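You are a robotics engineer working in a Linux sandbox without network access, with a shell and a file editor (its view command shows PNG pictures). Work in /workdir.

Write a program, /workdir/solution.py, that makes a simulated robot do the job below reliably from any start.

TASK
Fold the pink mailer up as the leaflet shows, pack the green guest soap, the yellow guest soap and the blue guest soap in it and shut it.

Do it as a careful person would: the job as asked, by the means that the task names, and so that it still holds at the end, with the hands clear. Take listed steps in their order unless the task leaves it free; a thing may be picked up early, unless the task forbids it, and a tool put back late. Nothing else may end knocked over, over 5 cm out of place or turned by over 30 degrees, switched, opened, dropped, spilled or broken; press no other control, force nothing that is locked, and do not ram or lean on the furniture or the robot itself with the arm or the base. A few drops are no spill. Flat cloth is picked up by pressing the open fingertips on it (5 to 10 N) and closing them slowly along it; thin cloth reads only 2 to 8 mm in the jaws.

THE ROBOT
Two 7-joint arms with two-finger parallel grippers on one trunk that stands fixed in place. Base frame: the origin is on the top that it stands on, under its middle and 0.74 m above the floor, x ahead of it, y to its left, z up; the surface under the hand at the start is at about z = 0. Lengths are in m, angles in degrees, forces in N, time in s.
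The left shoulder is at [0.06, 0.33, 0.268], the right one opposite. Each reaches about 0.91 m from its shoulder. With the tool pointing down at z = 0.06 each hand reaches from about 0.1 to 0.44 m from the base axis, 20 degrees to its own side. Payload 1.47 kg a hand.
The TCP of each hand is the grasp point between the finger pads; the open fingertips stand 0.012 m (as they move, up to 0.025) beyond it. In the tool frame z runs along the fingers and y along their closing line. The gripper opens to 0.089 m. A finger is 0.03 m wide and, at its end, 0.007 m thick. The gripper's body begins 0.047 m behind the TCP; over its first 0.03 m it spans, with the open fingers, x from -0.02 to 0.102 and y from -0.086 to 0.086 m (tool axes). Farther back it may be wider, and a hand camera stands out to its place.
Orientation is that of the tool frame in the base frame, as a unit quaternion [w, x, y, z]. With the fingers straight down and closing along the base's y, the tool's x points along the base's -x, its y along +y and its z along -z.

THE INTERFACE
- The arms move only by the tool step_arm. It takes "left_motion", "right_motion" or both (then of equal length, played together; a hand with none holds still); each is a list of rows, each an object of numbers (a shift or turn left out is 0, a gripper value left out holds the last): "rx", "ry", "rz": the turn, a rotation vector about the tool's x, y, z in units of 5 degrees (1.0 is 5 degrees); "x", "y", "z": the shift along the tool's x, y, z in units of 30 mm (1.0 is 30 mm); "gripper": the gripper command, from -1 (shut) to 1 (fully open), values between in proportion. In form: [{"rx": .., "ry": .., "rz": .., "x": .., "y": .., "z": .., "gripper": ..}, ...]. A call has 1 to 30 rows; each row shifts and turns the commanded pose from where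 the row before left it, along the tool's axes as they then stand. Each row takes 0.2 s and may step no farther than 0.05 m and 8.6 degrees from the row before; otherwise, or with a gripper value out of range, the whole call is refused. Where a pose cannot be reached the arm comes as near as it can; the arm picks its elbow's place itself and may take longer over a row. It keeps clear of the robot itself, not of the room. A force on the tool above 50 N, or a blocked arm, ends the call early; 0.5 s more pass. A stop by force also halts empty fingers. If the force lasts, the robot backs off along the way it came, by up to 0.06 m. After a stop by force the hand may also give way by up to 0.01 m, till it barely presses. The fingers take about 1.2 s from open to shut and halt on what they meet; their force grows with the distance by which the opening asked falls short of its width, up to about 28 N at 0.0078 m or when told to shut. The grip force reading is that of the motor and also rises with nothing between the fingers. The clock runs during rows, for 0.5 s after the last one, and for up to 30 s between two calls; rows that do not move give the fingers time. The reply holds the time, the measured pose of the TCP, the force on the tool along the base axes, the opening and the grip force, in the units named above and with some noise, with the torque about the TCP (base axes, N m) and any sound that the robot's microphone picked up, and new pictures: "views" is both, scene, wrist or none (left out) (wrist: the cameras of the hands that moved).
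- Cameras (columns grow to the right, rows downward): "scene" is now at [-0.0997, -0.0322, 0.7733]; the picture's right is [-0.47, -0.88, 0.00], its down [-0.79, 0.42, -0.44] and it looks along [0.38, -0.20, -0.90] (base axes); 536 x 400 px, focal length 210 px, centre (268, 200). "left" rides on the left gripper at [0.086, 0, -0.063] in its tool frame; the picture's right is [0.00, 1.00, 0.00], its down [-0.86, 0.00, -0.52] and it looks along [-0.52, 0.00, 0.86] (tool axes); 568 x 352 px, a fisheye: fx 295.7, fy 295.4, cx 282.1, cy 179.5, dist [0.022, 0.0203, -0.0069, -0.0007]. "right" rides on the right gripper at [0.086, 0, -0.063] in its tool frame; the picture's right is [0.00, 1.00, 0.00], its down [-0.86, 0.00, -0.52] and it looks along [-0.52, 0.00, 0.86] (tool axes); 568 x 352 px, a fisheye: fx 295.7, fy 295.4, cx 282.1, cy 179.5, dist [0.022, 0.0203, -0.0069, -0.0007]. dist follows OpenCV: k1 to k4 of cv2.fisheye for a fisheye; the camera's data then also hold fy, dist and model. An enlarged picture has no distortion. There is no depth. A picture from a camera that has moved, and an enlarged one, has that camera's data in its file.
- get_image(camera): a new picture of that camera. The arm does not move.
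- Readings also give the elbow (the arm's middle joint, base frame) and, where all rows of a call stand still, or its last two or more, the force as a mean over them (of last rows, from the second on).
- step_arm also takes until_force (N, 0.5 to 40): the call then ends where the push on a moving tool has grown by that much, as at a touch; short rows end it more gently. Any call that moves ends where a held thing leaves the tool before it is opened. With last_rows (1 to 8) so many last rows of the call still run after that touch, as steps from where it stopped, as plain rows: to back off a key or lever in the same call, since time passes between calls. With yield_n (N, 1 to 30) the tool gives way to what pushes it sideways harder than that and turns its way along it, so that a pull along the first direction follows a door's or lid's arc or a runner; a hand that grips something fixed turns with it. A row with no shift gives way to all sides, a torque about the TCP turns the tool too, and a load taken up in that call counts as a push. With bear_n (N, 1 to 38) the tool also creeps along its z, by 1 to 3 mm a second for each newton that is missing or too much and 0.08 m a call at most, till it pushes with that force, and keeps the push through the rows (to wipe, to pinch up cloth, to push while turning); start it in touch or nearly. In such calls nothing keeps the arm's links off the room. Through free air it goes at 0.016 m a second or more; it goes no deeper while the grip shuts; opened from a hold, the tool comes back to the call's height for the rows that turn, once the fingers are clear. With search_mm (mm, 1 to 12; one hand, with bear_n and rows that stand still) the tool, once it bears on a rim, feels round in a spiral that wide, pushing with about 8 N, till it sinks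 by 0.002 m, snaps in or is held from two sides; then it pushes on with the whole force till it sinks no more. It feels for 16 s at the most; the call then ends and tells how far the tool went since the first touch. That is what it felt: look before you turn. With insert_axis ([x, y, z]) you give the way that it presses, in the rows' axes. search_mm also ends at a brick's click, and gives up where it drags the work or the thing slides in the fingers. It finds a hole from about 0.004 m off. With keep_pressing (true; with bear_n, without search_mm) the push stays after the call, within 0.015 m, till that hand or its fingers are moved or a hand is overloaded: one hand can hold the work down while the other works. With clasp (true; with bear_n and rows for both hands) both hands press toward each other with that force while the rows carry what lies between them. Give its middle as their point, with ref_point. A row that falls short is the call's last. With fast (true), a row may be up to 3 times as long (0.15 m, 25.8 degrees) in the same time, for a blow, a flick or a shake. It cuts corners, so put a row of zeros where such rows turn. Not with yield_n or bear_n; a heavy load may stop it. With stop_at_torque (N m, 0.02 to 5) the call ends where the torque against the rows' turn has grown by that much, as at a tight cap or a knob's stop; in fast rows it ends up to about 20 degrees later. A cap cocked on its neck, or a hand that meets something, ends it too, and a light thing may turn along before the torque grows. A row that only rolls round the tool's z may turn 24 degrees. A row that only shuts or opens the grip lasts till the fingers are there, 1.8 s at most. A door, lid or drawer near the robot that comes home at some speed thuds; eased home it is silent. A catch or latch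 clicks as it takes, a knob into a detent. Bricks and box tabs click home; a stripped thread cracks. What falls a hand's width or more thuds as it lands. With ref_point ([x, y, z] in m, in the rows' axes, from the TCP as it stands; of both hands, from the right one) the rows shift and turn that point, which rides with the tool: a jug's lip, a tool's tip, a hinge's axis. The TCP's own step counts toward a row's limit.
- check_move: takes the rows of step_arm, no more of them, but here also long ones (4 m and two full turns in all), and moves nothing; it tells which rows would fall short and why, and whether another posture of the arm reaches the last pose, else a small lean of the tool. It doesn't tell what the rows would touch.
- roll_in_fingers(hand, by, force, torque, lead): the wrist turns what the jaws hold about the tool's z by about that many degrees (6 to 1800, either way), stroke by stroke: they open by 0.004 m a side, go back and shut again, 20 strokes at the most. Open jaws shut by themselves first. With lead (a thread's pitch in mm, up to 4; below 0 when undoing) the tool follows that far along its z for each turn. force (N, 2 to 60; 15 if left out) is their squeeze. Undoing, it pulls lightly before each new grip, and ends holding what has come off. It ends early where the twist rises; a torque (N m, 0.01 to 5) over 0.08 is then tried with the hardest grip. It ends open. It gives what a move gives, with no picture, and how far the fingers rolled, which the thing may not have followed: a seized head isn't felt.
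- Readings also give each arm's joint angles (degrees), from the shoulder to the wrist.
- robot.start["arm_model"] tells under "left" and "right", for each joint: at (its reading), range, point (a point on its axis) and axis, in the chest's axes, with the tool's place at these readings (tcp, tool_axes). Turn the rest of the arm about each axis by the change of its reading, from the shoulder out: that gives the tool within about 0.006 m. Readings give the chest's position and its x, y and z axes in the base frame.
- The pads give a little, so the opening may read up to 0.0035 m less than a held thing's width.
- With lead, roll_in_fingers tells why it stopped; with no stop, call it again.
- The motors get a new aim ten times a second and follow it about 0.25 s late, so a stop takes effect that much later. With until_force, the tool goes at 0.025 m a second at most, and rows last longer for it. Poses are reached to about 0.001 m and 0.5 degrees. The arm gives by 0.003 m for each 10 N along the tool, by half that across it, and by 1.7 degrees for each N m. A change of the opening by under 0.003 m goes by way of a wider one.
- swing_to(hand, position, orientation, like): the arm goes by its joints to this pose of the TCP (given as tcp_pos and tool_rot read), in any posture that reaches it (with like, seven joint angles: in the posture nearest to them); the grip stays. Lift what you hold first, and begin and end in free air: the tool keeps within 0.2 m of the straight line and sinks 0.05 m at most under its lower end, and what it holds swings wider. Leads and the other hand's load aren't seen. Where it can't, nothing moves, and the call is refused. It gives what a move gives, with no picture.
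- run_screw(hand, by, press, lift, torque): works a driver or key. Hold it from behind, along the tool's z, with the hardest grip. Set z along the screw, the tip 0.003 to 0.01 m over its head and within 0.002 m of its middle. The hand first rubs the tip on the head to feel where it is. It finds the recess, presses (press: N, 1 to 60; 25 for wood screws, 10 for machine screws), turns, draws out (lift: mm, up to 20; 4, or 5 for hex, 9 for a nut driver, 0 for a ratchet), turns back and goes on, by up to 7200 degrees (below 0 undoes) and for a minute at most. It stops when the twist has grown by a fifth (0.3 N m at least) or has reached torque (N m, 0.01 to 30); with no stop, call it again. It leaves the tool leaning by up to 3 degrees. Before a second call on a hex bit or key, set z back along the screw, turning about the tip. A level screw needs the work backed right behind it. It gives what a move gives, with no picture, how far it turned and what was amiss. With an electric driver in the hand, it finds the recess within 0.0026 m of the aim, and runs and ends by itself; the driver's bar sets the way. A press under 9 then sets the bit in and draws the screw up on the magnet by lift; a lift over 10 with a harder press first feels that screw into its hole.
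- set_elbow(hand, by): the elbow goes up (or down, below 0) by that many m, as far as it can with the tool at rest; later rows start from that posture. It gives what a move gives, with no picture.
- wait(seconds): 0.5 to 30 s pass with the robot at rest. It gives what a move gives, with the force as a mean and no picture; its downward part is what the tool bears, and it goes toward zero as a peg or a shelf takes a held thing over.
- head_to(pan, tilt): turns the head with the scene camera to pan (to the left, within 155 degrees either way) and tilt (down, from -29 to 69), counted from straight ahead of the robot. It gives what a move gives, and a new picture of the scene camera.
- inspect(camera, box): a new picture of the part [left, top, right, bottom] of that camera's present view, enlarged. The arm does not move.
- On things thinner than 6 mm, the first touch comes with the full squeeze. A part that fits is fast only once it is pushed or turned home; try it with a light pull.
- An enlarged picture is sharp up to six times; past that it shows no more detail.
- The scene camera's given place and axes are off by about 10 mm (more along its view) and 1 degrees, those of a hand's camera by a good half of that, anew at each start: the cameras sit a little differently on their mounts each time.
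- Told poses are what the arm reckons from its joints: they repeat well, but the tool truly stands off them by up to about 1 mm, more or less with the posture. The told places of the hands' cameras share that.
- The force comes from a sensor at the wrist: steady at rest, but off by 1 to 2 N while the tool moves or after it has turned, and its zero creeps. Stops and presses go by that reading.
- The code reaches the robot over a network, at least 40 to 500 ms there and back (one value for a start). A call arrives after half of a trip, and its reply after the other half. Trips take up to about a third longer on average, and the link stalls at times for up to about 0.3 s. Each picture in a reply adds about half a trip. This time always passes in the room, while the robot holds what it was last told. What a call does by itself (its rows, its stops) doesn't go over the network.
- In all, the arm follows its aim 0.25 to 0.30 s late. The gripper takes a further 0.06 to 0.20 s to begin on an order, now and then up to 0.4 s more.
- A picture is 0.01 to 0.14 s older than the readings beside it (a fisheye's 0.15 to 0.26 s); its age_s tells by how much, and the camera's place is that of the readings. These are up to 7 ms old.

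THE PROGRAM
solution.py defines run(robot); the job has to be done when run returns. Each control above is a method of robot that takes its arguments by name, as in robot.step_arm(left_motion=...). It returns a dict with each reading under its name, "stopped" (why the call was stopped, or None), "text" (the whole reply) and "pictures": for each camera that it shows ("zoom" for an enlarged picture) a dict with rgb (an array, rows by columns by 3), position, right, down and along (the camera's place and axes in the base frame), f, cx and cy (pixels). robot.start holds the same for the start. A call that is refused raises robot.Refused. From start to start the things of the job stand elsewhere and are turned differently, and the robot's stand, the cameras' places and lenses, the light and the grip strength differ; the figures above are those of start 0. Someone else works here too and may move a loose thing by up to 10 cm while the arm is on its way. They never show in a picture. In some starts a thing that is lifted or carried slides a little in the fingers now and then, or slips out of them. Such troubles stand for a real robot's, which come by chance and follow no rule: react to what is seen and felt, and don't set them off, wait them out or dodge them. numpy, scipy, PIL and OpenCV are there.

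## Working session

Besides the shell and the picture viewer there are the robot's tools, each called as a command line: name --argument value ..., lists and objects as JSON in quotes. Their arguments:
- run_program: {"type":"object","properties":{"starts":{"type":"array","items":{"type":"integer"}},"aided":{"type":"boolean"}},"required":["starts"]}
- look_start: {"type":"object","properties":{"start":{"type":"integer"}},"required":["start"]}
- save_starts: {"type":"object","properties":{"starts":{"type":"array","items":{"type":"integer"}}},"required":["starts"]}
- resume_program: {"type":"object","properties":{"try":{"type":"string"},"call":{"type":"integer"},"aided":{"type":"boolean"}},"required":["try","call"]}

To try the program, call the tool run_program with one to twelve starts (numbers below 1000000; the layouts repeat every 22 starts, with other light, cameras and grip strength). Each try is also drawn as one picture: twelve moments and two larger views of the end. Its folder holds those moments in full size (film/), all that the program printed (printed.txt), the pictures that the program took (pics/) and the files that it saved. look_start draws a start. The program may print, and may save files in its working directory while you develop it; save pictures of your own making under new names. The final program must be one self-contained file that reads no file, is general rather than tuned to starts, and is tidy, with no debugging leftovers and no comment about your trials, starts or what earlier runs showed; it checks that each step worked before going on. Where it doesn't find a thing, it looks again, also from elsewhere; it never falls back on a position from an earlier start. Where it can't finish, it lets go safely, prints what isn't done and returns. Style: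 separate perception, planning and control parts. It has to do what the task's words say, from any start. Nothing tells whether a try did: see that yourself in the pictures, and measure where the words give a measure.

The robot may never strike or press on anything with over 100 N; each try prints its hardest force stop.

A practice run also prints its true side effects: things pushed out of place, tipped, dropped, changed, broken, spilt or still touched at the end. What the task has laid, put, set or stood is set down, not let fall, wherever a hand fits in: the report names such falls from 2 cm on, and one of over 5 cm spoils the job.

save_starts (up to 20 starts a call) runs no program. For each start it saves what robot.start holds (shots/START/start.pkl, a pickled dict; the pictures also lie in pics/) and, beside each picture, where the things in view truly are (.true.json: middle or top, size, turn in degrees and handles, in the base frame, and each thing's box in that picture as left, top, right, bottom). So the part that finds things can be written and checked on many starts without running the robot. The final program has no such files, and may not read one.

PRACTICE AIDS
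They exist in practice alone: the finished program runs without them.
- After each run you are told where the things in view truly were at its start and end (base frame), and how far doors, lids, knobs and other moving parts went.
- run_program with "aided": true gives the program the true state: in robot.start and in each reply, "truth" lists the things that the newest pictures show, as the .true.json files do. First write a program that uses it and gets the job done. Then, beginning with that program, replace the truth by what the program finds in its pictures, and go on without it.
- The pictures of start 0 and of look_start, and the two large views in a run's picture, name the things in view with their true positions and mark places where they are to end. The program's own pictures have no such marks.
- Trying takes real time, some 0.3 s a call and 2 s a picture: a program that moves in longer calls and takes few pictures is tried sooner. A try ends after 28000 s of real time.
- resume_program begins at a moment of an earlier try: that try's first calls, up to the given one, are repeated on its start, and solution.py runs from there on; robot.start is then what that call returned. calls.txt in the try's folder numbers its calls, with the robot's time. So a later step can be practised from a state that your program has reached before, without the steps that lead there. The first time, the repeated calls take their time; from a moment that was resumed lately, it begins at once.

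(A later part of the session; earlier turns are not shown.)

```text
truly, parts that move: pink mailer front wall turns from 90 (shut) to 0 (open) degrees: 0 at the start, 0 to 0 on the way, 0 at the end; pink mailer left front ear turns from 90 (shut) to 0 (open) degrees: -0 at the start, -0 to -0 on the way, -0 at the end; pink mailer right front ear turns from 90 (shut) to 0 (open) degrees: -0 at the start, -0 to -0 on the way, -0 at the end; pink mailer left outer wall turns from 90 (shut) to 0 (open) degrees: -0 at the start, -0 to -0 on the way, -0 at the end; pink mailer left wall top turns from 90 (shut) to 0 (open) degrees: -0 at the start, -0 to -0 on the way, -0 at the end; pink mailer left inner wall turns from 90 (shut) to 0 (open) degrees: 0 at the start, 0 to 0 on the way, 0 at the end; pink mailer right outer wall turns from 90 (shut) to 0 (open) degrees: -0 at the start, -0 to -0 on the way, -0 at the end; pink mailer right wall top turns from 90 (shut) to 0 (open) degrees: 0 at the start, 0 to 0 on the way, 0 at the end
park one: a pose is out of reach
park one: a pose is out of reach
park one: a pose is out of reach
park one: a pose is out of reach
park one: a pose is out of reach
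park one: a pose is out of reach
park one: a pose is out of reach
park one: a pose is out of reach
park one: a pose is out of reach
park one: a pose is out of reach
park one: a pose is out of reach
park one: a pose is out of reach
park one: a pose is out of reach
park one: a pose is out of reach
park one: a pose is out of reach
park one: a pose is out of reach
park one: a pose is out of reach
park one: a pose is out of reach
park one: a pose is out of reach
park one: a pose is out of reach
park one: a pose is out of reach
park one: a pose is out of reach
park one: a pose is out of reach
park one: a pose is out of reach
Not done, nor anything after it: bringing the mailer to where it can be folded.

start 14: the program ran to its end; ended at 728 s after 344 calls; force stops 0; side effects: mailer on the floor; picture: runs/097_start14/film.png
truly, at the start (base frame, m): pink mailer middle [0.179, -0.127, 0.002], turned 109.0 degrees; green guest soap middle [0.094, -0.469, 0.01], turned 63.0 degrees; pink mailer inside top [0.175, -0.129, 0.003], turned 109.0 degrees; yellow guest soap middle [0.212, -0.416, 0.01], turned -77.0 degrees; blue guest soap middle [0.058, 0.168, 0.01], turned 107.0 degrees; pink mailer front wall middle [0.252, -0.102, 0.002], turned to 0.0 degrees (shut 90.0, open 0.0); pink mailer left front ear middle [0.29, -0.219, 0.002], turned to -0.0 degrees (shut 90.0, open 0.0); pink mailer right front ear middle [0.212, 0.013, 0.002], turned to -0.0 degrees (shut 90.0, open 0.0); pink mailer left outer wall middle [0.22, -0.25, 0.002], turned to -0.0 degrees (shut 90.0, open 0.0); pink mailer left wall top middle [0.23, -0.279, 0.002], turned to -0.0 degrees (shut 90.0, open 0.0); pink mailer left inner wall middle [0.239, -0.306,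 0.002], turned to 0.0 degrees (shut 90.0, open 0.0); pink mailer right outer wall middle [0.137, -0.004, 0.002], turned to -0.0 degrees (shut 90.0, open 0.0); pink mailer right wall top middle [0.127, 0.024, 0.002], turned to 0.0 degrees (shut 90.0, open 0.0); coffee soap bar middle [-0.128, -0.48, 0.029], turned 88.0 degrees; pink mailer right inner wall middle [0.118, 0.052, 0.002], turned to 0.0 degrees (shut 90.0, open 0.0); pink mailer back wall middle [0.104, -0.152, 0.002], turned to -0.0 degrees (shut 90.0, open 0.0)
truly, at the end (base frame, m): green guest soap middle [0.094, -0.469, 0.01], turned 63.0 degrees; yellow guest soap middle [0.212, -0.416, 0.01], turned -77.0 degrees; blue guest soap middle [0.239, 0.346, 0.01], turned -175.0 degrees
truly, parts that move: pink mailer front wall turns from 90 (shut) to 0 (open) degrees: 0 at the start, 0 to 145.1 on the way, 86.6 at the end; pink mailer left front ear turns from 90 (shut) to 0 (open) degrees: -0 at the start, -24.9 to 2.2 on the way, -11.4 at the end; pink mailer right front ear turns from 90 (shut) to 0 (open) degrees: -0 at the start, -24.9 to 2.7 on the way, -11.4 at the end; pink mailer left outer wall turns from 90 (shut) to 0 (open) degrees: -0 at the start, -0 to 0.4 on the way, 0.1 at the end; pink mailer left wall top turns from 90 (shut) to 0 (open) degrees: -0 at the start, -0.4 to -0 on the way, -0.1 at the end; pink mailer left inner wall turns from 90 (shut) to 0 (open) degrees: 0 at the start, 0 to 0.4 on the way, 0.1 at the end; pink mailer right outer wall turns from 90 (shut) to 0 (open) degrees: -0 at the start, -0 to 0.2 on the way, 0.1 at the end; pink mailer right wall top turns from 90 (shut) to 0 (open) degrees: 0 at the start, 0 to 0 on the way, -0 at the end
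solution.py:2042: RuntimeWarning: Mean of empty slice.
  A = np.array([p[0] for p in P], float); Q = np.array([p[1][:2] for p in P]) * 1000; a = A - A.mean(0); q = Q - Q.mean(0)
  ret = ret.dtype.type(ret / rcount)
~~~~~~~~~~~~~^^^^^^^^^^^^^^^^^^^^^^^^^^^^^^
  File "solution.py", line 2106, in f
    if R.T and not TRUTH: log('TRUE     ', fmt(truth_mailer(R.T, S.mailer)), {c[0]: np.r_[f.xy, f.yaw].round().astype(int).tolist() for c, f in truth_soaps(R.T).items()})
                                               ~~~~~~~~~~~~^^^^^^^^^^^^^^^
  File "solution.py", line 2043, in truth_mailer
    yaw = math.degrees(math.atan2((a[:, 0] * q[:, 1] - a[:, 1] * q[:, 0]).sum(), (a * q).sum()))
                                   ~^^^^^^
IndexError: too many indices for array: array is 1-dimensional, but 2 were indexed

start 19: the program ran to its end; ended at 2091 s after 917 calls; force stops 0; side effects: none; picture: runs/097_start19/film.png
truly, at the start (base frame, m): pink mailer middle [0.211, -0.078, 0.002], turned 102.0 degrees; green guest soap middle [0.201, -0.417, 0.01], turned -145.0 degrees; pink mailer inside top [0.207, -0.078, 0.003], turned 102.0 degrees; yellow guest soap middle [0.29, -0.405, 0.01], turned 84.0 degrees; blue guest soap middle [0.225, 0.336, 0.01], turned 30.0 degrees; pink mailer front wall middle [0.287, -0.061, 0.002], turned to 0.0 degrees (shut 90.0, open 0.0); pink mailer left front ear middle [0.313, -0.18, 0.002], turned to -0.0 degrees (shut 90.0, open 0.0); pink mailer right front ear middle [0.26, 0.058, 0.002], turned to -0.0 degrees (shut 90.0, open 0.0); pink mailer left outer wall middle [0.239, -0.204, 0.002], turned to -0.0 degrees (shut 90.0, open 0.0); pink mailer left wall top middle [0.246, -0.234, 0.002], turned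 to -0.0 degrees (shut 90.0, open 0.0); pink mailer left inner wall middle [0.252, -0.262, 0.002], turned to 0.0 degrees (shut 90.0, open 0.0); pink mailer right outer wall middle [0.183, 0.049, 0.002], turned to -0.0 degrees (shut 90.0, open 0.0); pink mailer right wall top middle [0.177, 0.079, 0.002], turned to 0.0 degrees (shut 90.0, open 0.0); coffee soap bar middle [-0.028, -0.48, 0.029], turned 88.0 degrees; pink mailer back wall middle [0.135, -0.094, 0.002], turned to -0.0 degrees (shut 90.0, open 0.0); pink mailer right inner wall middle [0.171, 0.107, 0.002], turned to 0.0 degrees (shut 90.0, open 0.0)
truly, at the end (base frame, m): pink mailer middle [0.286, -0.147, 0.002], turned -90.0 degrees; pink mailer right wall top middle [0.285, -0.247, 0.055], turned to 83.2 degrees (shut 90.0, open 0.0); pink mailer lid middle [0.287, -0.147, 0.054], turned to 89.7 degrees (shut 90.0, open 0.0); pink mailer right lid wing middle [0.285, -0.237, 0.034], turned to 95.7 degrees (shut 90.0, open 0.0); pink mailer right inner wall middle [0.285, -0.243, 0.03], turned to 96.0 degrees (shut 90.0, open 0.0); pink mailer right outer wall middle [0.285, -0.25, 0.028], turned to 89.5 degrees (shut 90.0, open 0.0); pink mailer back wall middle [0.337, -0.147, 0.028], turned to 91.4 degrees (shut 90.0, open 0.0); pink mailer tuck flap middle [0.237, -0.146, 0.029], turned to 89.8 degrees (shut 90.0, open 0.0); pink mailer front wall middle [0.234, -0.146, 0.028], turned to 88.0 degrees (shut 90.0, open 0.0); pink mailer left wall top middle [0.287, -0.046, 0.055], turned to 86.3 degrees (shut 90.0, open 0.0); pink mailer left lid wing middle [0.287, -0.055, 0.034], turned to 91.6 degrees (shut 90.0, open 0.0); pink mailer left inner wall middle [0.287, -0.05, 0.029], turned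 to 93.0 degrees (shut 90.0, open 0.0); pink mailer left outer wall middle [0.287, -0.043, 0.028], turned to 89.5 degrees (shut 90.0, open 0.0); pink mailer left front ear middle [0.257, -0.046, 0.027], turned to 89.7 degrees (shut 90.0, open 0.0)
truly, parts that move: pink mailer front wall turns from 90 (shut) to 0 (open) degrees: 0 at the start, 0 to 145.3 on the way, 88 at the end; pink mailer left front ear turns from 90 (shut) to 0 (open) degrees: -0 at the start, -25.3 to 172 on the way, 89.7 at the end; pink mailer right front ear turns from 90 (shut) to 0 (open) degrees: -0 at the start, -25.3 to 170.3 on the way, 89.4 at the end; pink mailer left outer wall turns from 90 (shut) to 0 (open) degrees: -0 at the start, -0 to 90.5 on the way, 89.5 at the end; pink mailer left wall top turns from 90 (shut) to 0 (open) degrees: -0 at the start, -0.3 to 93 on the way, 86.3 at the end; pink mailer left inner wall turns from 90 (shut) to 0 (open) degrees: 0 at the start, 0 to 108.8 on the way, 93 at the end; pink mailer right outer wall turns from 90 (shut) to 0 (open) degrees: -0 at the start, -0 to 90.5 on the way, 89.5 at the end; pink mailer right wall top turns from 90 (shut) to 0 (open) degrees: 0 at the start, 0 to 95.8 on the way, 83.2 at the end
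The mailer is folded, packed and shut.

start 6: the program ran to its end; ended at 1819 s after 813 calls; force stops 1, the hardest at 52 N; side effects: none; picture: runs/097_start6/film.png
truly, at the start (base frame, m): pink mailer middle [0.114, 0.103, 0.002], turned -91.0 degrees; green guest soap middle [0.219, 0.372, 0.01], turned -147.0 degrees; pink mailer inside top [0.118, 0.103, 0.003], turned -91.0 degrees; yellow guest soap middle [0.107, 0.474, 0.01], turned -109.0 degrees; blue guest soap middle [0.333, -0.16, 0.01], turned 132.0 degrees; mailer leaflet middle [0.476, 0.197, 0.133], turned -96.0 degrees; pink mailer tuck flap middle [0.341, 0.1, 0.002], turned to -0.0 degrees (shut 90.0, open 0.0); pink mailer lid middle [0.268, 0.101, 0.002], turned to -0.0 degrees (shut 90.0, open 0.0); pink mailer right lid wing middle [0.267, -0.01, 0.002], turned to 0.0 degrees (shut 90.0, open 0.0); pink mailer left lid wing middle [0.271, 0.212, 0.002], turned to 0.0 degrees (shut 90.0, open 0.0); pink mailer back wall middle [0.192, 0.102, 0.002], turned to -0.0 degrees (shut 90.0, open 0.0); pink mailer right back ear middle [0.188, -0.02, 0.002], turned to 0.0 degrees (shut 90.0, open 0.0); pink mailer left back ear middle [0.192, 0.224, 0.002], turned to 0.0 degrees (shut 90.0, open 0.0); pink mailer right outer wall middle [0.112, -0.027, 0.002], turned to -0.0 degrees (shut 90.0, open 0.0); pink mailer right wall top middle [0.111, -0.057, 0.002], turned to 0.0 degrees (shut 90.0, open 0.0); coffee soap bar middle [0.378, 0.53, 0.029], turned -92.0 degrees
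truly, at the end (base frame, m): pink mailer middle [0.276, 0.091, 0.002], turned -90.0 degrees; green guest soap middle [0.281, 0.035, 0.013], turned 0.0 degrees; pink mailer inside top [0.28, 0.091, 0.003], turned -90.0 degrees; yellow guest soap middle [0.278, 0.147, 0.013], turned 0.0 degrees; blue guest soap middle [0.282, 0.091, 0.013], turned 0.0 degrees; pink mailer left lid wing middle [0.309, 0.181, 0.104], turned to 95.5 degrees (shut 90.0, open 0.0); pink mailer tuck flap middle [0.323, 0.091, 0.177], turned to 1.5 degrees (shut 90.0, open 0.0); pink mailer left wall top middle [0.276, 0.191, 0.055], turned to 86.4 degrees (shut 90.0, open 0.0); pink mailer lid middle [0.328, 0.091, 0.104], turned to 8.3 degrees (shut 90.0, open 0.0); mailer leaflet middle [0.476, 0.197, 0.133], turned -96.0 degrees; pink mailer left outer wall middle [0.276, 0.194, 0.028], turned to 89.4 degrees (shut 90.0, open 0.0); pink mailer left inner wall middle [0.276, 0.187, 0.029], turned to 92.8 degrees (shut 90.0, open 0.0); pink mailer right lid wing middle [0.329, -0.02, 0.105], turned to 0.1 degrees (shut 90.0, open 0.0); coffee soap bar middle [0.378, 0.53, 0.029], turned -92.0 degrees; pink mailer back wall middle [0.33, 0.091, 0.028], turned to 85.5 degrees (shut 90.0, open 0.0); pink mailer front wall middle [0.224, 0.091, 0.028], turned to 88.3 degrees (shut 90.0, open 0.0)
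truly, parts that move: pink mailer tuck flap turns from 90 (shut) to 0 (open) degrees: -0 at the start, -0.3 to 3.7 on the way, 1.5 at the end; pink mailer lid turns from 90 (shut) to 0 (open) degrees: -0 at the start, -0 to 20.9 on the way, 8.3 at the end; pink mailer right lid wing turns from 90 (shut) to 0 (open) degrees: 0 at the start, 0 to 0.2 on the way, 0.1 at the end; pink mailer left lid wing turns from 90 (shut) to 0 (open) degrees: 0 at the start, 0 to 163.5 on the way, 95.5 at the end; pink mailer back wall turns from 90 (shut) to 0 (open) degrees: -0 at the start, -0 to 145.8 on the way, 85.5 at the end; pink mailer right back ear turns from 90 (shut) to 0 (open) degrees: 0 at the start, -22.7 to 164.5 on the way, 89.4 at the end; pink mailer left back ear turns from 90 (shut) to 0 (open) degrees: 0 at the start, -22.7 to 167.9 on the way, 89.4 at the end; pink mailer right outer wall turns from 90 (shut) to 0 (open) degrees: -0 at the start, -0 to 90.7 on the way, 89.5 at the end
park one: the fingers did not close on the soap
lock side: dev abort
lock side: stopped in row 14 (right hand): the force on the tool passed its limit at 52 N (the readings are from after the stop); the commanded pose is now the measured one
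Not done, nor anything after it: finding the mailer again.

start 10: the program ran to its end; ended at 1425 s after 639 calls; force stops 0; side effects: none; picture: runs/097_start10/film.png
truly, at the start (base frame, m): pink mailer middle [0.134, -0.137, 0.002], turned -95.0 degrees; green guest soap middle [0.299, 0.117, 0.01], turned -168.0 degrees; pink mailer inside top [0.138, -0.137, 0.003], turned -95.0 degrees; yellow guest soap middle [0.096, 0.17, 0.01], turned -83.0 degrees; blue guest soap middle [0.257, -0.416, 0.01], turned -81.0 degrees; mailer leaflet middle [0.491, -0.228, 0.133], turned -89.0 degrees; pink mailer left lid wing middle [0.299, -0.04, 0.002], turned to 0.0 degrees (shut 90.0, open 0.0); pink mailer tuck flap middle [0.361, -0.156, 0.002], turned to -0.0 degrees (shut 90.0, open 0.0); pink mailer lid middle [0.288, -0.15, 0.002], turned to -0.0 degrees (shut 90.0, open 0.0); pink mailer left back ear middle [0.221, -0.022, 0.002], turned to 0.0 degrees (shut 90.0, open 0.0); pink mailer back wall middle [0.212, -0.144, 0.002], turned to -0.0 degrees (shut 90.0, open 0.0); coffee soap bar middle [0.378, 0.23, 0.029], turned -92.0 degrees; pink mailer right lid wing middle [0.279, -0.261, 0.002], turned to 0.0 degrees (shut 90.0, open 0.0); pink mailer left outer wall middle [0.146, -0.007, 0.002], turned to -0.0 degrees (shut 90.0, open 0.0); pink mailer left wall top middle [0.148, 0.022, 0.002], turned to -0.0 degrees (shut 90.0, open 0.0); pink mailer left inner wall middle [0.151, 0.051, 0.002], turned to 0.0 degrees (shut 90.0, open 0.0)
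truly, at the end (base frame, m): pink mailer middle [0.278, 0.049, 0.002], turned -90.0 degrees; green guest soap middle [0.35, 0.355, 0.01], turned -175.0 degrees; pink mailer inside top [0.282, 0.049, 0.003], turned -90.0 degrees; yellow guest soap middle [0.241, 0.346, 0.01], turned 5.0 degrees; blue guest soap middle [0.257, -0.416, 0.01], turned -81.0 degrees; pink mailer left lid wing middle [0.33, 0.16, 0.105], turned to 0.1 degrees (shut 90.0, open 0.0); pink mailer tuck flap middle [0.327, 0.049, 0.177], turned to -0.1 degrees (shut 90.0, open 0.0); pink mailer right lid wing middle [0.331, -0.062, 0.105], turned to 0.1 degrees (shut 90.0, open 0.0); pink mailer left wall top middle [0.277, 0.149, 0.055], turned to 86.0 degrees (shut 90.0, open 0.0); pink mailer lid middle [0.33, 0.049, 0.104], turned to 6.7 degrees (shut 90.0, open 0.0); pink mailer right inner wall middle [0.278, -0.082, 0.075], turned to 3.4 degrees (shut 90.0, open 0.0); mailer leaflet middle [0.491, -0.228, 0.133], turned -89.0 degrees; coffee soap bar middle [0.378, 0.23, 0.029], turned -92.0 degrees; pink mailer left outer wall middle [0.277, 0.152, 0.028], turned to 89.4 degrees (shut 90.0, open 0.0); pink mailer left inner wall middle [0.277, 0.145, 0.029], turned to 93.2 degrees (shut 90.0, open 0.0); pink mailer right wall top middle [0.278, -0.087, 0.046], turned to 46.8 degrees (shut 90.0, open 0.0)
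truly, parts that move: pink mailer left lid wing turns from 90 (shut) to 0 (open) degrees: 0 at the start, 0 to 0.2 on the way, 0.1 at the end; pink mailer tuck flap turns from 90 (shut) to 0 (open) degrees: -0 at the start, -0.1 to 3.7 on the way, -0.1 at the end; pink mailer lid turns from 90 (shut) to 0 (open) degrees: -0 at the start, -0 to 19 on the way, 6.7 at the end; pink mailer left back ear turns from 90 (shut) to 0 (open) degrees: 0 at the start, -23.4 to 165.2 on the way, 89.4 at the end; pink mailer back wall turns from 90 (shut) to 0 (open) degrees: -0 at the start, -0 to 146 on the way, 86 at the end; pink mailer right lid wing turns from 90 (shut) to 0 (open) degrees: 0 at the start, 0 to 0.1 on the way, 0.1 at the end; pink mailer left outer wall turns from 90 (shut) to 0 (open) degrees: -0 at the start, -0 to 90.3 on the way, 89.4 at the end; pink mailer left wall top turns from 90 (shut) to 0 (open) degrees: -0 at the start, -0.4 to 91.7 on the way, 86 at the end
park one: the fingers did not close on the soap
park one: stopped in row 18 (left hand): the held thing left the tool; the commanded pose is now the measured one
lock side: dev abort
lock side: the side did not roll down
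lock side: the side did not roll down
lock side: the side did not roll down
Not done, nor anything after it: locking the right side.

start 13: the program ran to its end; ended at 1729 s after 694 calls; force stops 0; side effects: none; picture: runs/097_start13/film.png
truly, at the start (base frame, m): pink mailer middle [0.146, -0.118, 0.002], turned -68.0 degrees; green guest soap middle [0.104, 0.143, 0.01], turned 48.0 degrees; pink mailer inside top [0.15, -0.116, 0.003], turned -68.0 degrees; yellow guest soap middle [0.284, 0.232, 0.01], turned -72.0 degrees; blue guest soap middle [0.224, -0.389, 0.01], turned -42.0 degrees; mailer leaflet middle [0.512, -0.21, 0.133], turned -94.0 degrees; pink mailer tuck flap middle [0.357, -0.034, 0.002], turned to -0.0 degrees (shut 90.0, open 0.0); pink mailer lid middle [0.29, -0.061, 0.002], turned to -0.0 degrees (shut 90.0, open 0.0); pink mailer right inner wall middle [0.215, -0.293, 0.002], turned to 0.0 degrees (shut 90.0, open 0.0); pink mailer right lid wing middle [0.331, -0.164, 0.002], turned to 0.0 degrees (shut 90.0, open 0.0); pink mailer right back ear middle [0.262, -0.203, 0.002], turned to 0.0 degrees (shut 90.0, open 0.0); pink mailer right wall top middle [0.205, -0.266, 0.002], turned to 0.0 degrees (shut 90.0, open 0.0); pink mailer left lid wing middle [0.249, 0.043, 0.002], turned to 0.0 degrees (shut 90.0, open 0.0); coffee soap bar middle [0.378, 0.23, 0.029], turned -92.0 degrees; pink mailer right outer wall middle [0.194, -0.238, 0.002], turned to -0.0 degrees (shut 90.0, open 0.0); pink mailer back wall middle [0.219, -0.089, 0.002], turned to -0.0 degrees (shut 90.0, open 0.0)
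truly, at the end (base frame, m): pink mailer middle [0.274, -0.091, 0.002], turned -91.0 degrees; green guest soap middle [0.231, 0.452, 0.01], turned 35.0 degrees; pink mailer inside top [0.278, -0.091, 0.003], turned -91.0 degrees; yellow guest soap middle [0.299, 0.394, 0.01], turned -165.0 degrees; blue guest soap middle [0.224, -0.389, 0.01], turned -42.0 degrees; pink mailer tuck flap middle [0.326, -0.091, 0.177], turned to 1.1 degrees (shut 90.0, open 0.0); pink mailer right lid wing middle [0.327, -0.203, 0.105], turned to 0.0 degrees (shut 90.0, open 0.0); pink mailer lid middle [0.329, -0.091, 0.104], turned to 7.2 degrees (shut 90.0, open 0.0); pink mailer right back ear middle [0.33, -0.213, 0.026], turned to -10.6 degrees (shut 90.0, open 0.0); coffee soap bar middle [0.378, 0.23, 0.029], turned -92.0 degrees; pink mailer left lid wing middle [0.33, 0.02, 0.105], turned to 0.0 degrees (shut 90.0, open 0.0); mailer leaflet middle [0.512, -0.21, 0.133], turned -94.0 degrees; pink mailer right front ear middle [0.215, -0.212, 0.026], turned to -12.7 degrees (shut 90.0, open 0.0); pink mailer right wall top middle [0.272, -0.251, 0.002], turned to 0.3 degrees (shut 90.0, open 0.0); pink mailer right outer wall middle [0.272, -0.221, 0.002], turned to 0.0 degrees (shut 90.0, open 0.0); pink mailer right inner wall middle [0.272, -0.28, 0.002], turned to -0.0 degrees (shut 90.0, open 0.0)
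truly, parts that move: pink mailer tuck flap turns from 90 (shut) to 0 (open) degrees: -0 at the start, -0.6 to 3.5 on the way, 1.1 at the end; pink mailer lid turns from 90 (shut) to 0 (open) degrees: -0 at the start, -0 to 19.8 on the way, 7.2 at the end; pink mailer right inner wall turns from 90 (shut) to 0 (open) degrees: 0 at the start, 0 to 0 on the way, -0 at the end; pink mailer right lid wing turns from 90 (shut) to 0 (open) degrees: 0 at the start, 0 to 0 on the way, 0 at the end; pink mailer right back ear turns from 90 (shut) to 0 (open) degrees: 0 at the start, -11 to 0 on the way, -10.6 at the end; pink mailer right wall top turns from 90 (shut) to 0 (open) degrees: 0 at the start, 0 to 0.3 on the way, 0.3 at the end; pink mailer left lid wing turns from 90 (shut) to 0 (open) degrees: 0 at the start, 0 to 0 on the way, 0 at the end; pink mailer right outer wall turns from 90 (shut) to 0 (open) degrees: -0 at the start, -0 to 0.6 on the way, 0 at the end
park one: the fingers did not close on the soap
lock side: dev abort
lock side: the side did not roll down
lock side: the side did not roll down
Not done, nor anything after it: locking the left side.

start 15: the program ran to its end; ended at 1668 s after 747 calls; force stops 0; side effects: none; picture: runs/097_start15/film.png
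truly, at the start (base frame, m): pink mailer middle [0.145, -0.091, 0.002], turned -69.0 degrees; green guest soap middle [0.244, 0.174, 0.01], turned 36.0 degrees; pink mailer inside top [0.149, -0.09, 0.003], turned -69.0 degrees; yellow guest soap middle [0.104, 0.168, 0.01], turned -33.0 degrees; blue guest soap middle [0.209, -0.464, 0.01], turned -15.0 degrees; mailer leaflet middle [0.482, -0.213, 0.133], turned -104.0 degrees; pink mailer tuck flap middle [0.357, -0.009, 0.002], turned to -0.0 degrees (shut 90.0, open 0.0); pink mailer right inner wall middle [0.213, -0.267, 0.002], turned to 0.0 degrees (shut 90.0, open 0.0); pink mailer right lid wing middle [0.33, -0.139, 0.002], turned to 0.0 degrees (shut 90.0, open 0.0); pink mailer lid middle [0.289, -0.035, 0.002], turned to -0.0 degrees (shut 90.0, open 0.0); pink mailer right wall top middle [0.203, -0.24, 0.002], turned to 0.0 degrees (shut 90.0, open 0.0); pink mailer right back ear middle [0.261, -0.177, 0.002], turned to 0.0 degrees (shut 90.0, open 0.0); pink mailer right outer wall middle [0.192, -0.212, 0.002], turned to -0.0 degrees (shut 90.0, open 0.0); pink mailer left lid wing middle [0.249, 0.069, 0.002], turned to 0.0 degrees (shut 90.0, open 0.0); coffee soap bar middle [0.378, 0.23, 0.029], turned -92.0 degrees; pink mailer back wall middle [0.218, -0.063, 0.002], turned to -0.0 degrees (shut 90.0, open 0.0)
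truly, at the end (base frame, m): pink mailer middle [0.278, 0.053, 0.002], turned -90.0 degrees; green guest soap middle [0.35, 0.356, 0.01], turned 5.0 degrees; pink mailer inside top [0.282, 0.053, 0.003], turned -90.0 degrees; yellow guest soap middle [0.242, 0.346, 0.01], turned 5.0 degrees; blue guest soap middle [0.209, -0.464, 0.01], turned -15.0 degrees; pink mailer tuck flap middle [0.33, 0.053, 0.177], turned to -0.1 degrees (shut 90.0, open 0.0); pink mailer left lid wing middle [0.331, 0.164, 0.105], turned to 0.2 degrees (shut 90.0, open 0.0); pink mailer right lid wing middle [0.331, -0.058, 0.105], turned to 0.1 degrees (shut 90.0, open 0.0); pink mailer left wall top middle [0.278, 0.153, 0.055], turned to 84.7 degrees (shut 90.0, open 0.0); pink mailer lid middle [0.331, 0.053, 0.104], turned to 5.0 degrees (shut 90.0, open 0.0); mailer leaflet middle [0.482, -0.213, 0.133], turned -104.0 degrees; pink mailer right inner wall middle [0.278, -0.078, 0.075], turned to 1.3 degrees (shut 90.0, open 0.0); coffee soap bar middle [0.378, 0.23, 0.029], turned -92.0 degrees; pink mailer left outer wall middle [0.278, 0.156, 0.028], turned to 89.5 degrees (shut 90.0, open 0.0); pink mailer left inner wall middle [0.278, 0.149, 0.029], turned to 94.5 degrees (shut 90.0, open 0.0); pink mailer right wall top middle [0.278, -0.083, 0.047], turned to 47.0 degrees (shut 90.0, open 0.0)
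truly, parts that move: pink mailer tuck flap turns from 90 (shut) to 0 (open) degrees: -0 at the start, -0.2 to 3.7 on the way, -0.1 at the end; pink mailer right inner wall turns from 90 (shut) to 0 (open) degrees: 0 at the start, 0 to 13.8 on the way, 1.3 at the end; pink mailer right lid wing turns from 90 (shut) to 0 (open) degrees: 0 at the start, 0 to 0.2 on the way, 0.1 at the end; pink mailer lid turns from 90 (shut) to 0 (open) degrees: -0 at the start, -0 to 19.4 on the way, 5 at the end; pink mailer right wall top turns from 90 (shut) to 0 (open) degrees: 0 at the start, 0 to 92.3 on the way, 47 at the end; pink mailer right back ear turns from 90 (shut) to 0 (open) degrees: 0 at the start, -11.1 to 169.6 on the way, 99.4 at the end; pink mailer right outer wall turns from 90 (shut) to 0 (open) degrees: -0 at the start, -0 to 90.3 on the way, 51.5 at the end; pink mailer left lid wing turns from 90 (shut) to 0 (open) degrees: 0 at the start, 0 to 0.3 on the way, 0.2 at the end
park one: the fingers did not close on the soap
park one: stopped in row 30 (left hand): the held thing left the tool; the commanded pose is now the measured one
lock side: dev abort
lock side: the side did not roll down
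lock side: the side did not roll down
lock side: the side did not roll down
Not done, nor anything after it: locking the right side.

start 20: the program ran to its end; ended at 1985 s after 902 calls; force stops 0; side effects: none; picture: runs/097_start20/film.png
truly, at the start (base frame, m): pink mailer middle [0.134, 0.133, 0.002], turned -98.0 degrees; green guest soap middle [0.178, 0.525, 0.01], turned -72.0 degrees; pink mailer inside top [0.138, 0.132, 0.003], turned -98.0 degrees; yellow guest soap middle [0.289, 0.393, 0.01], turned 166.0 degrees; blue guest soap middle [0.284, -0.109, 0.01], turned 164.0 degrees; mailer leaflet middle [0.494, 0.103, 0.133], turned -91.0 degrees; coffee soap bar middle [0.378, 0.53, 0.029], turned -92.0 degrees; pink mailer tuck flap middle [0.36, 0.102, 0.002], turned to -0.0 degrees (shut 90.0, open 0.0); pink mailer right lid wing middle [0.273, 0.002, 0.002], turned to 0.0 degrees (shut 90.0, open 0.0); pink mailer lid middle [0.287, 0.112, 0.002], turned to -0.0 degrees (shut 90.0, open 0.0); pink mailer left lid wing middle [0.303, 0.222, 0.002], turned to 0.0 degrees (shut 90.0, open 0.0); pink mailer right back ear middle [0.194, 0.001, 0.002], turned to 0.0 degrees (shut 90.0, open 0.0); pink mailer back wall middle [0.212, 0.122, 0.002], turned to -0.0 degrees (shut 90.0, open 0.0)
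truly, at the end (base frame, m): pink mailer middle [0.285, 0.146, 0.002], turned -89.0 degrees; pink mailer left wall top middle [0.284, 0.247, 0.055], turned to 84.0 degrees (shut 90.0, open 0.0); pink mailer lid middle [0.285, 0.146, 0.054], turned to 89.7 degrees (shut 90.0, open 0.0); pink mailer left lid wing middle [0.284, 0.237, 0.035], turned to 95.3 degrees (shut 90.0, open 0.0); pink mailer left inner wall middle [0.284, 0.243, 0.03], turned to 95.2 degrees (shut 90.0, open 0.0); pink mailer left outer wall middle [0.284, 0.25, 0.028], turned to 89.5 degrees (shut 90.0, open 0.0); pink mailer back wall middle [0.336, 0.147, 0.028], turned to 91.4 degrees (shut 90.0, open 0.0); pink mailer tuck flap middle [0.236, 0.146, 0.029], turned to 89.8 degrees (shut 90.0, open 0.0); pink mailer front wall middle [0.233, 0.146, 0.028], turned to 88.9 degrees (shut 90.0, open 0.0); mailer leaflet middle [0.494, 0.103, 0.133], turned -91.0 degrees; pink mailer right wall top middle [0.286, 0.046, 0.055], turned to 86.3 degrees (shut 90.0, open 0.0); pink mailer right lid wing middle [0.286, 0.056, 0.034], turned to 94.1 degrees (shut 90.0, open 0.0); pink mailer right inner wall middle [0.286, 0.05, 0.029], turned to 92.9 degrees (shut 90.0, open 0.0); pink mailer right outer wall middle [0.286, 0.043, 0.028], turned to 89.5 degrees (shut 90.0, open 0.0); pink mailer right front ear middle [0.256, 0.046, 0.027], turned to 89.9 degrees (shut 90.0, open 0.0); coffee soap bar middle [0.378, 0.53, 0.029], turned -92.0 degrees
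truly, parts that move: pink mailer tuck flap turns from 90 (shut) to 0 (open) degrees: -0 at the start, -0.1 to 115.5 on the way, 89.8 at the end; pink mailer right lid wing turns from 90 (shut) to 0 (open) degrees: 0 at the start, 0 to 161.6 on the way, 94.1 at the end; pink mailer lid turns from 90 (shut) to 0 (open) degrees: -0 at the start, -0 to 89.8 on the way, 89.7 at the end; pink mailer left lid wing turns from 90 (shut) to 0 (open) degrees: 0 at the start, 0 to 163.1 on the way, 95.3 at the end; pink mailer right back ear turns from 90 (shut) to 0 (open) degrees: 0 at the start, -20 to 164.6 on the way, 89.5 at the end; pink mailer back wall turns from 90 (shut) to 0 (open) degrees: -0 at the start, -0 to 144.7 on the way, 91.4 at the end; pink mailer left back ear turns from 90 (shut) to 0 (open) degrees: 0 at the start, -20 to 170.9 on the way, 89.4 at the end; pink mailer left inner wall turns from 90 (shut) to 0 (open) degrees: 0 at the start, 0 to 109.1 on the way, 95.2 at the end
pack next: stopped in row 29 (left hand): the held thing left the tool; the commanded pose is now the measured one
pack next: stopped in row 18 (left hand): the held thing left the tool; the commanded pose is now the measured one
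The mailer is folded, packed and shut.

start 21: the program ran to its end; ended at 1999 s after 917 calls; force stops 0; side effects: none; picture: runs/097_start21/film.png
truly, at the start (base frame, m): pink mailer middle [0.133, 0.114, 0.002], turned -84.0 degrees; green guest soap middle [0.255, 0.354, 0.01], turned 51.0 degrees; pink mailer inside top [0.137, 0.114, 0.003], turned -84.0 degrees; yellow guest soap middle [0.125, 0.482, 0.01], turned 91.0 degrees; blue guest soap middle [0.272, -0.146, 0.01], turned -18.0 degrees; mailer leaflet middle [0.468, 0.23, 0.133], turned -79.0 degrees; pink mailer tuck flap middle [0.359, 0.137, 0.002], turned to -0.0 degrees (shut 90.0, open 0.0); pink mailer right lid wing middle [0.299, 0.019, 0.002], turned to 0.0 degrees (shut 90.0, open 0.0); pink mailer lid middle [0.287, 0.129, 0.002], turned to -0.0 degrees (shut 90.0, open 0.0); coffee soap bar middle [0.378, 0.53, 0.029], turned -92.0 degrees; pink mailer right back ear middle [0.222, 0.0, 0.002], turned to 0.0 degrees (shut 90.0, open 0.0); pink mailer back wall middle [0.211, 0.122, 0.002], turned to -0.0 degrees (shut 90.0, open 0.0); pink mailer left lid wing middle [0.276, 0.24, 0.002], turned to 0.0 degrees (shut 90.0, open 0.0); pink mailer right outer wall middle [0.146, -0.016, 0.002], turned to -0.0 degrees (shut 90.0, open 0.0); pink mailer left back ear middle [0.197, 0.243, 0.002], turned to 0.0 degrees (shut 90.0, open 0.0); pink mailer right wall top middle [0.149, -0.045, 0.002], turned to 0.0 degrees (shut 90.0, open 0.0)
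truly, at the end (base frame, m): pink mailer middle [0.287, 0.145, 0.002], turned -90.0 degrees; pink mailer left wall top middle [0.287, 0.246, 0.055], turned to 86.2 degrees (shut 90.0, open 0.0); mailer leaflet middle [0.468, 0.23, 0.133], turned -79.0 degrees; pink mailer lid middle [0.287, 0.145, 0.053], turned to 90.1 degrees (shut 90.0, open 0.0); pink mailer left lid wing middle [0.287, 0.236, 0.034], turned to 94.7 degrees (shut 90.0, open 0.0); pink mailer left inner wall middle [0.287, 0.242, 0.029], turned to 93.0 degrees (shut 90.0, open 0.0); pink mailer left outer wall middle [0.287, 0.249, 0.028], turned to 89.5 degrees (shut 90.0, open 0.0); pink mailer back wall middle [0.338, 0.145, 0.028], turned to 91.4 degrees (shut 90.0, open 0.0); pink mailer tuck flap middle [0.238, 0.145, 0.029], turned to 89.5 degrees (shut 90.0, open 0.0); pink mailer front wall middle [0.235, 0.145, 0.028], turned to 88.8 degrees (shut 90.0, open 0.0); pink mailer right wall top middle [0.287, 0.045, 0.055], turned to 86.4 degrees (shut 90.0, open 0.0); pink mailer right lid wing middle [0.287, 0.056, 0.034], turned to 96.8 degrees (shut 90.0, open 0.0); pink mailer right inner wall middle [0.287, 0.049, 0.029], turned to 92.8 degrees (shut 90.0, open 0.0); pink mailer right outer wall middle [0.287, 0.042, 0.028], turned to 89.5 degrees (shut 90.0, open 0.0); pink mailer right front ear middle [0.257, 0.045, 0.027], turned to 89.8 degrees (shut 90.0, open 0.0); coffee soap bar middle [0.378, 0.53, 0.029], turned -92.0 degrees
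truly, parts that move: pink mailer tuck flap turns from 90 (shut) to 0 (open) degrees: -0 at the start, -0.3 to 114 on the way, 89.5 at the end; pink mailer right lid wing turns from 90 (shut) to 0 (open) degrees: 0 at the start, 0 to 166.1 on the way, 96.8 at the end; pink mailer lid turns from 90 (shut) to 0 (open) degrees: -0 at the start, -0 to 90.1 on the way, 90.1 at the end; pink mailer right back ear turns from 90 (shut) to 0 (open) degrees: 0 at the start, -23.9 to 165.4 on the way, 89.5 at the end; pink mailer back wall turns from 90 (shut) to 0 (open) degrees: -0 at the start, -0 to 146.2 on the way, 91.4 at the end; pink mailer left lid wing turns from 90 (shut) to 0 (open) degrees: 0 at the start, 0 to 162.4 on the way, 94.7 at the end; pink mailer right outer wall turns from 90 (shut) to 0 (open) degrees: -0 at the start, -0 to 90.5 on the way, 89.5 at the end; pink mailer left back ear turns from 90 (shut) to 0 (open) degrees: 0 at the start, -23.9 to 170.6 on the way, 89.4 at the end
The mailer is folded, packed and shut.

start 4: the program ran to its end; ended at 1355 s after 323 calls; force stops 0; side effects: none; picture: runs/097_start4/film.png
truly, at the start (base frame, m): pink mailer middle [0.107, 0.146, 0.002], turned -87.0 degrees; green guest soap middle [0.26, 0.403, 0.01], turned -145.0 degrees; pink mailer inside top [0.111, 0.146, 0.003], turned -87.0 degrees; yellow guest soap middle [0.159, 0.479, 0.01], turned 163.0 degrees; blue guest soap middle [0.11, -0.174, 0.01], turned -45.0 degrees; mailer leaflet middle [0.484, 0.214, 0.133], turned -82.0 degrees; pink mailer tuck flap middle [0.334, 0.159, 0.002], turned to -0.0 degrees (shut 90.0, open 0.0); pink mailer right lid wing middle [0.268, 0.044, 0.002], turned to 0.0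 degrees (shut 90.0, open 0.0); pink mailer lid middle [0.261, 0.155, 0.002], turned to -0.0 degrees (shut 90.0, open 0.0); pink mailer left lid wing middle [0.255, 0.266, 0.002], turned to 0.0 degrees (shut 90.0, open 0.0); pink mailer right back ear middle [0.19, 0.028, 0.002], turned to 0.0 degrees (shut 90.0, open 0.0); pink mailer back wall middle [0.185, 0.151, 0.002], turned to -0.0 degrees (shut 90.0, open 0.0); pink mailer left back ear middle [0.176, 0.273, 0.002], turned to 0.0 degrees (shut 90.0, open 0.0); pink mailer right outer wall middle [0.114, 0.016, 0.002], turned to -0.0 degrees (shut 90.0, open 0.0)
truly, at the end (base frame, m): pink mailer middle [0.107, 0.146, 0.002], turned -87.0 degrees; green guest soap middle [0.26, 0.403, 0.01], turned -145.0 degrees; pink mailer inside top [0.111, 0.146, 0.003], turned -87.0 degrees; yellow guest soap middle [0.159, 0.479, 0.01], turned 163.0 degrees; blue guest soap middle [0.04, -0.206, 0.01], turned -42.0 degrees; mailer leaflet middle [0.484, 0.214, 0.133], turned -82.0 degrees; pink mailer left lid wing middle [0.255, 0.266, 0.002], turned to 0.0 degrees (shut 90.0, open 0.0); pink mailer tuck flap middle [0.334, 0.159, 0.002], turned to -0.0 degrees (shut 90.0, open 0.0); pink mailer lid middle [0.261, 0.155, 0.002], turned to -0.0 degrees (shut 90.0, open 0.0); pink mailer left back ear middle [0.176, 0.273, 0.002], turned to 0.0 degrees (shut 90.0, open 0.0); pink mailer back wall middle [0.185, 0.151, 0.002], turned to -0.0 degrees (shut 90.0, open 0.0); pink mailer right lid wing middle [0.268, 0.044, 0.002], turned to 0.0 degrees (shut 90.0, open 0.0); pink mailer left outer wall middle [0.1, 0.276, 0.002], turned to -0.0 degrees (shut 90.0, open 0.0); pink mailer left wall top middle [0.098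, 0.306, 0.002], turned to -0.0 degrees (shut 90.0, open 0.0); pink mailer left inner wall middle [0.096, 0.335, 0.002], turned to 0.0 degrees (shut 90.0, open 0.0); pink mailer right back ear middle [0.19, 0.028, 0.002], turned to 0.0 degrees (shut 90.0, open 0.0)
truly, parts that move: pink mailer tuck flap turns from 90 (shut) to 0 (open) degrees: -0 at the start, -0 to -0 on the way, -0 at the end; pink mailer right lid wing turns from 90 (shut) to 0 (open) degrees: 0 at the start, 0 to 0 on the way, 0 at the end; pink mailer lid turns from 90 (shut) to 0 (open) degrees: -0 at the start, -0 to -0 on the way, -0 at the end; pink mailer left lid wing turns from 90 (shut) to 0 (open) degrees: 0 at the start, 0 to 0 on the way, 0 at the end; pink mailer right back ear turns from 90 (shut) to 0 (open) degrees: 0 at the start, 0 to 0 on the way, 0 at the end; pink mailer back wall turns from 90 (shut) to 0 (open) degrees: -0 at the start, -0 to -0 on the way, -0 at the end; pink mailer left back ear turns from 90 (shut) to 0 (open) degrees: 0 at the start, 0 to 0 on the way, 0 at the end; pink mailer right outer wall turns from 90 (shut) to 0 (open) degrees: -0 at the start, -0 to -0 on the way, -0 at the end
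park one: the fingers did not close on the soap
park one: a pose is out of reach
park one: a pose is out of reach
park one: a pose is out of reach
park one: a pose is out of reach
park one: a pose is out of reach
park one: a pose is out of reach
park one: a pose is out of reach
park one: a pose is out of reach
park one: a pose is out of reach
park one: a pose is out of reach
park one: a pose is out of reach
park one: a pose is out of reach
park one: a pose is out of reach
park one: a pose is out of reach
park one: a pose is out of reach
park one: a pose is out of reach
park one: a pose is out of reach
park one: a pose is out of reach
park one: a pose is out of reach
park one: a pose is out of reach
park one: a pose is out of reach
park one: a pose is out of reach
park one: a pose is out of reach
Not done, nor anything after it: bringing the mailer to where it can be folded.
```

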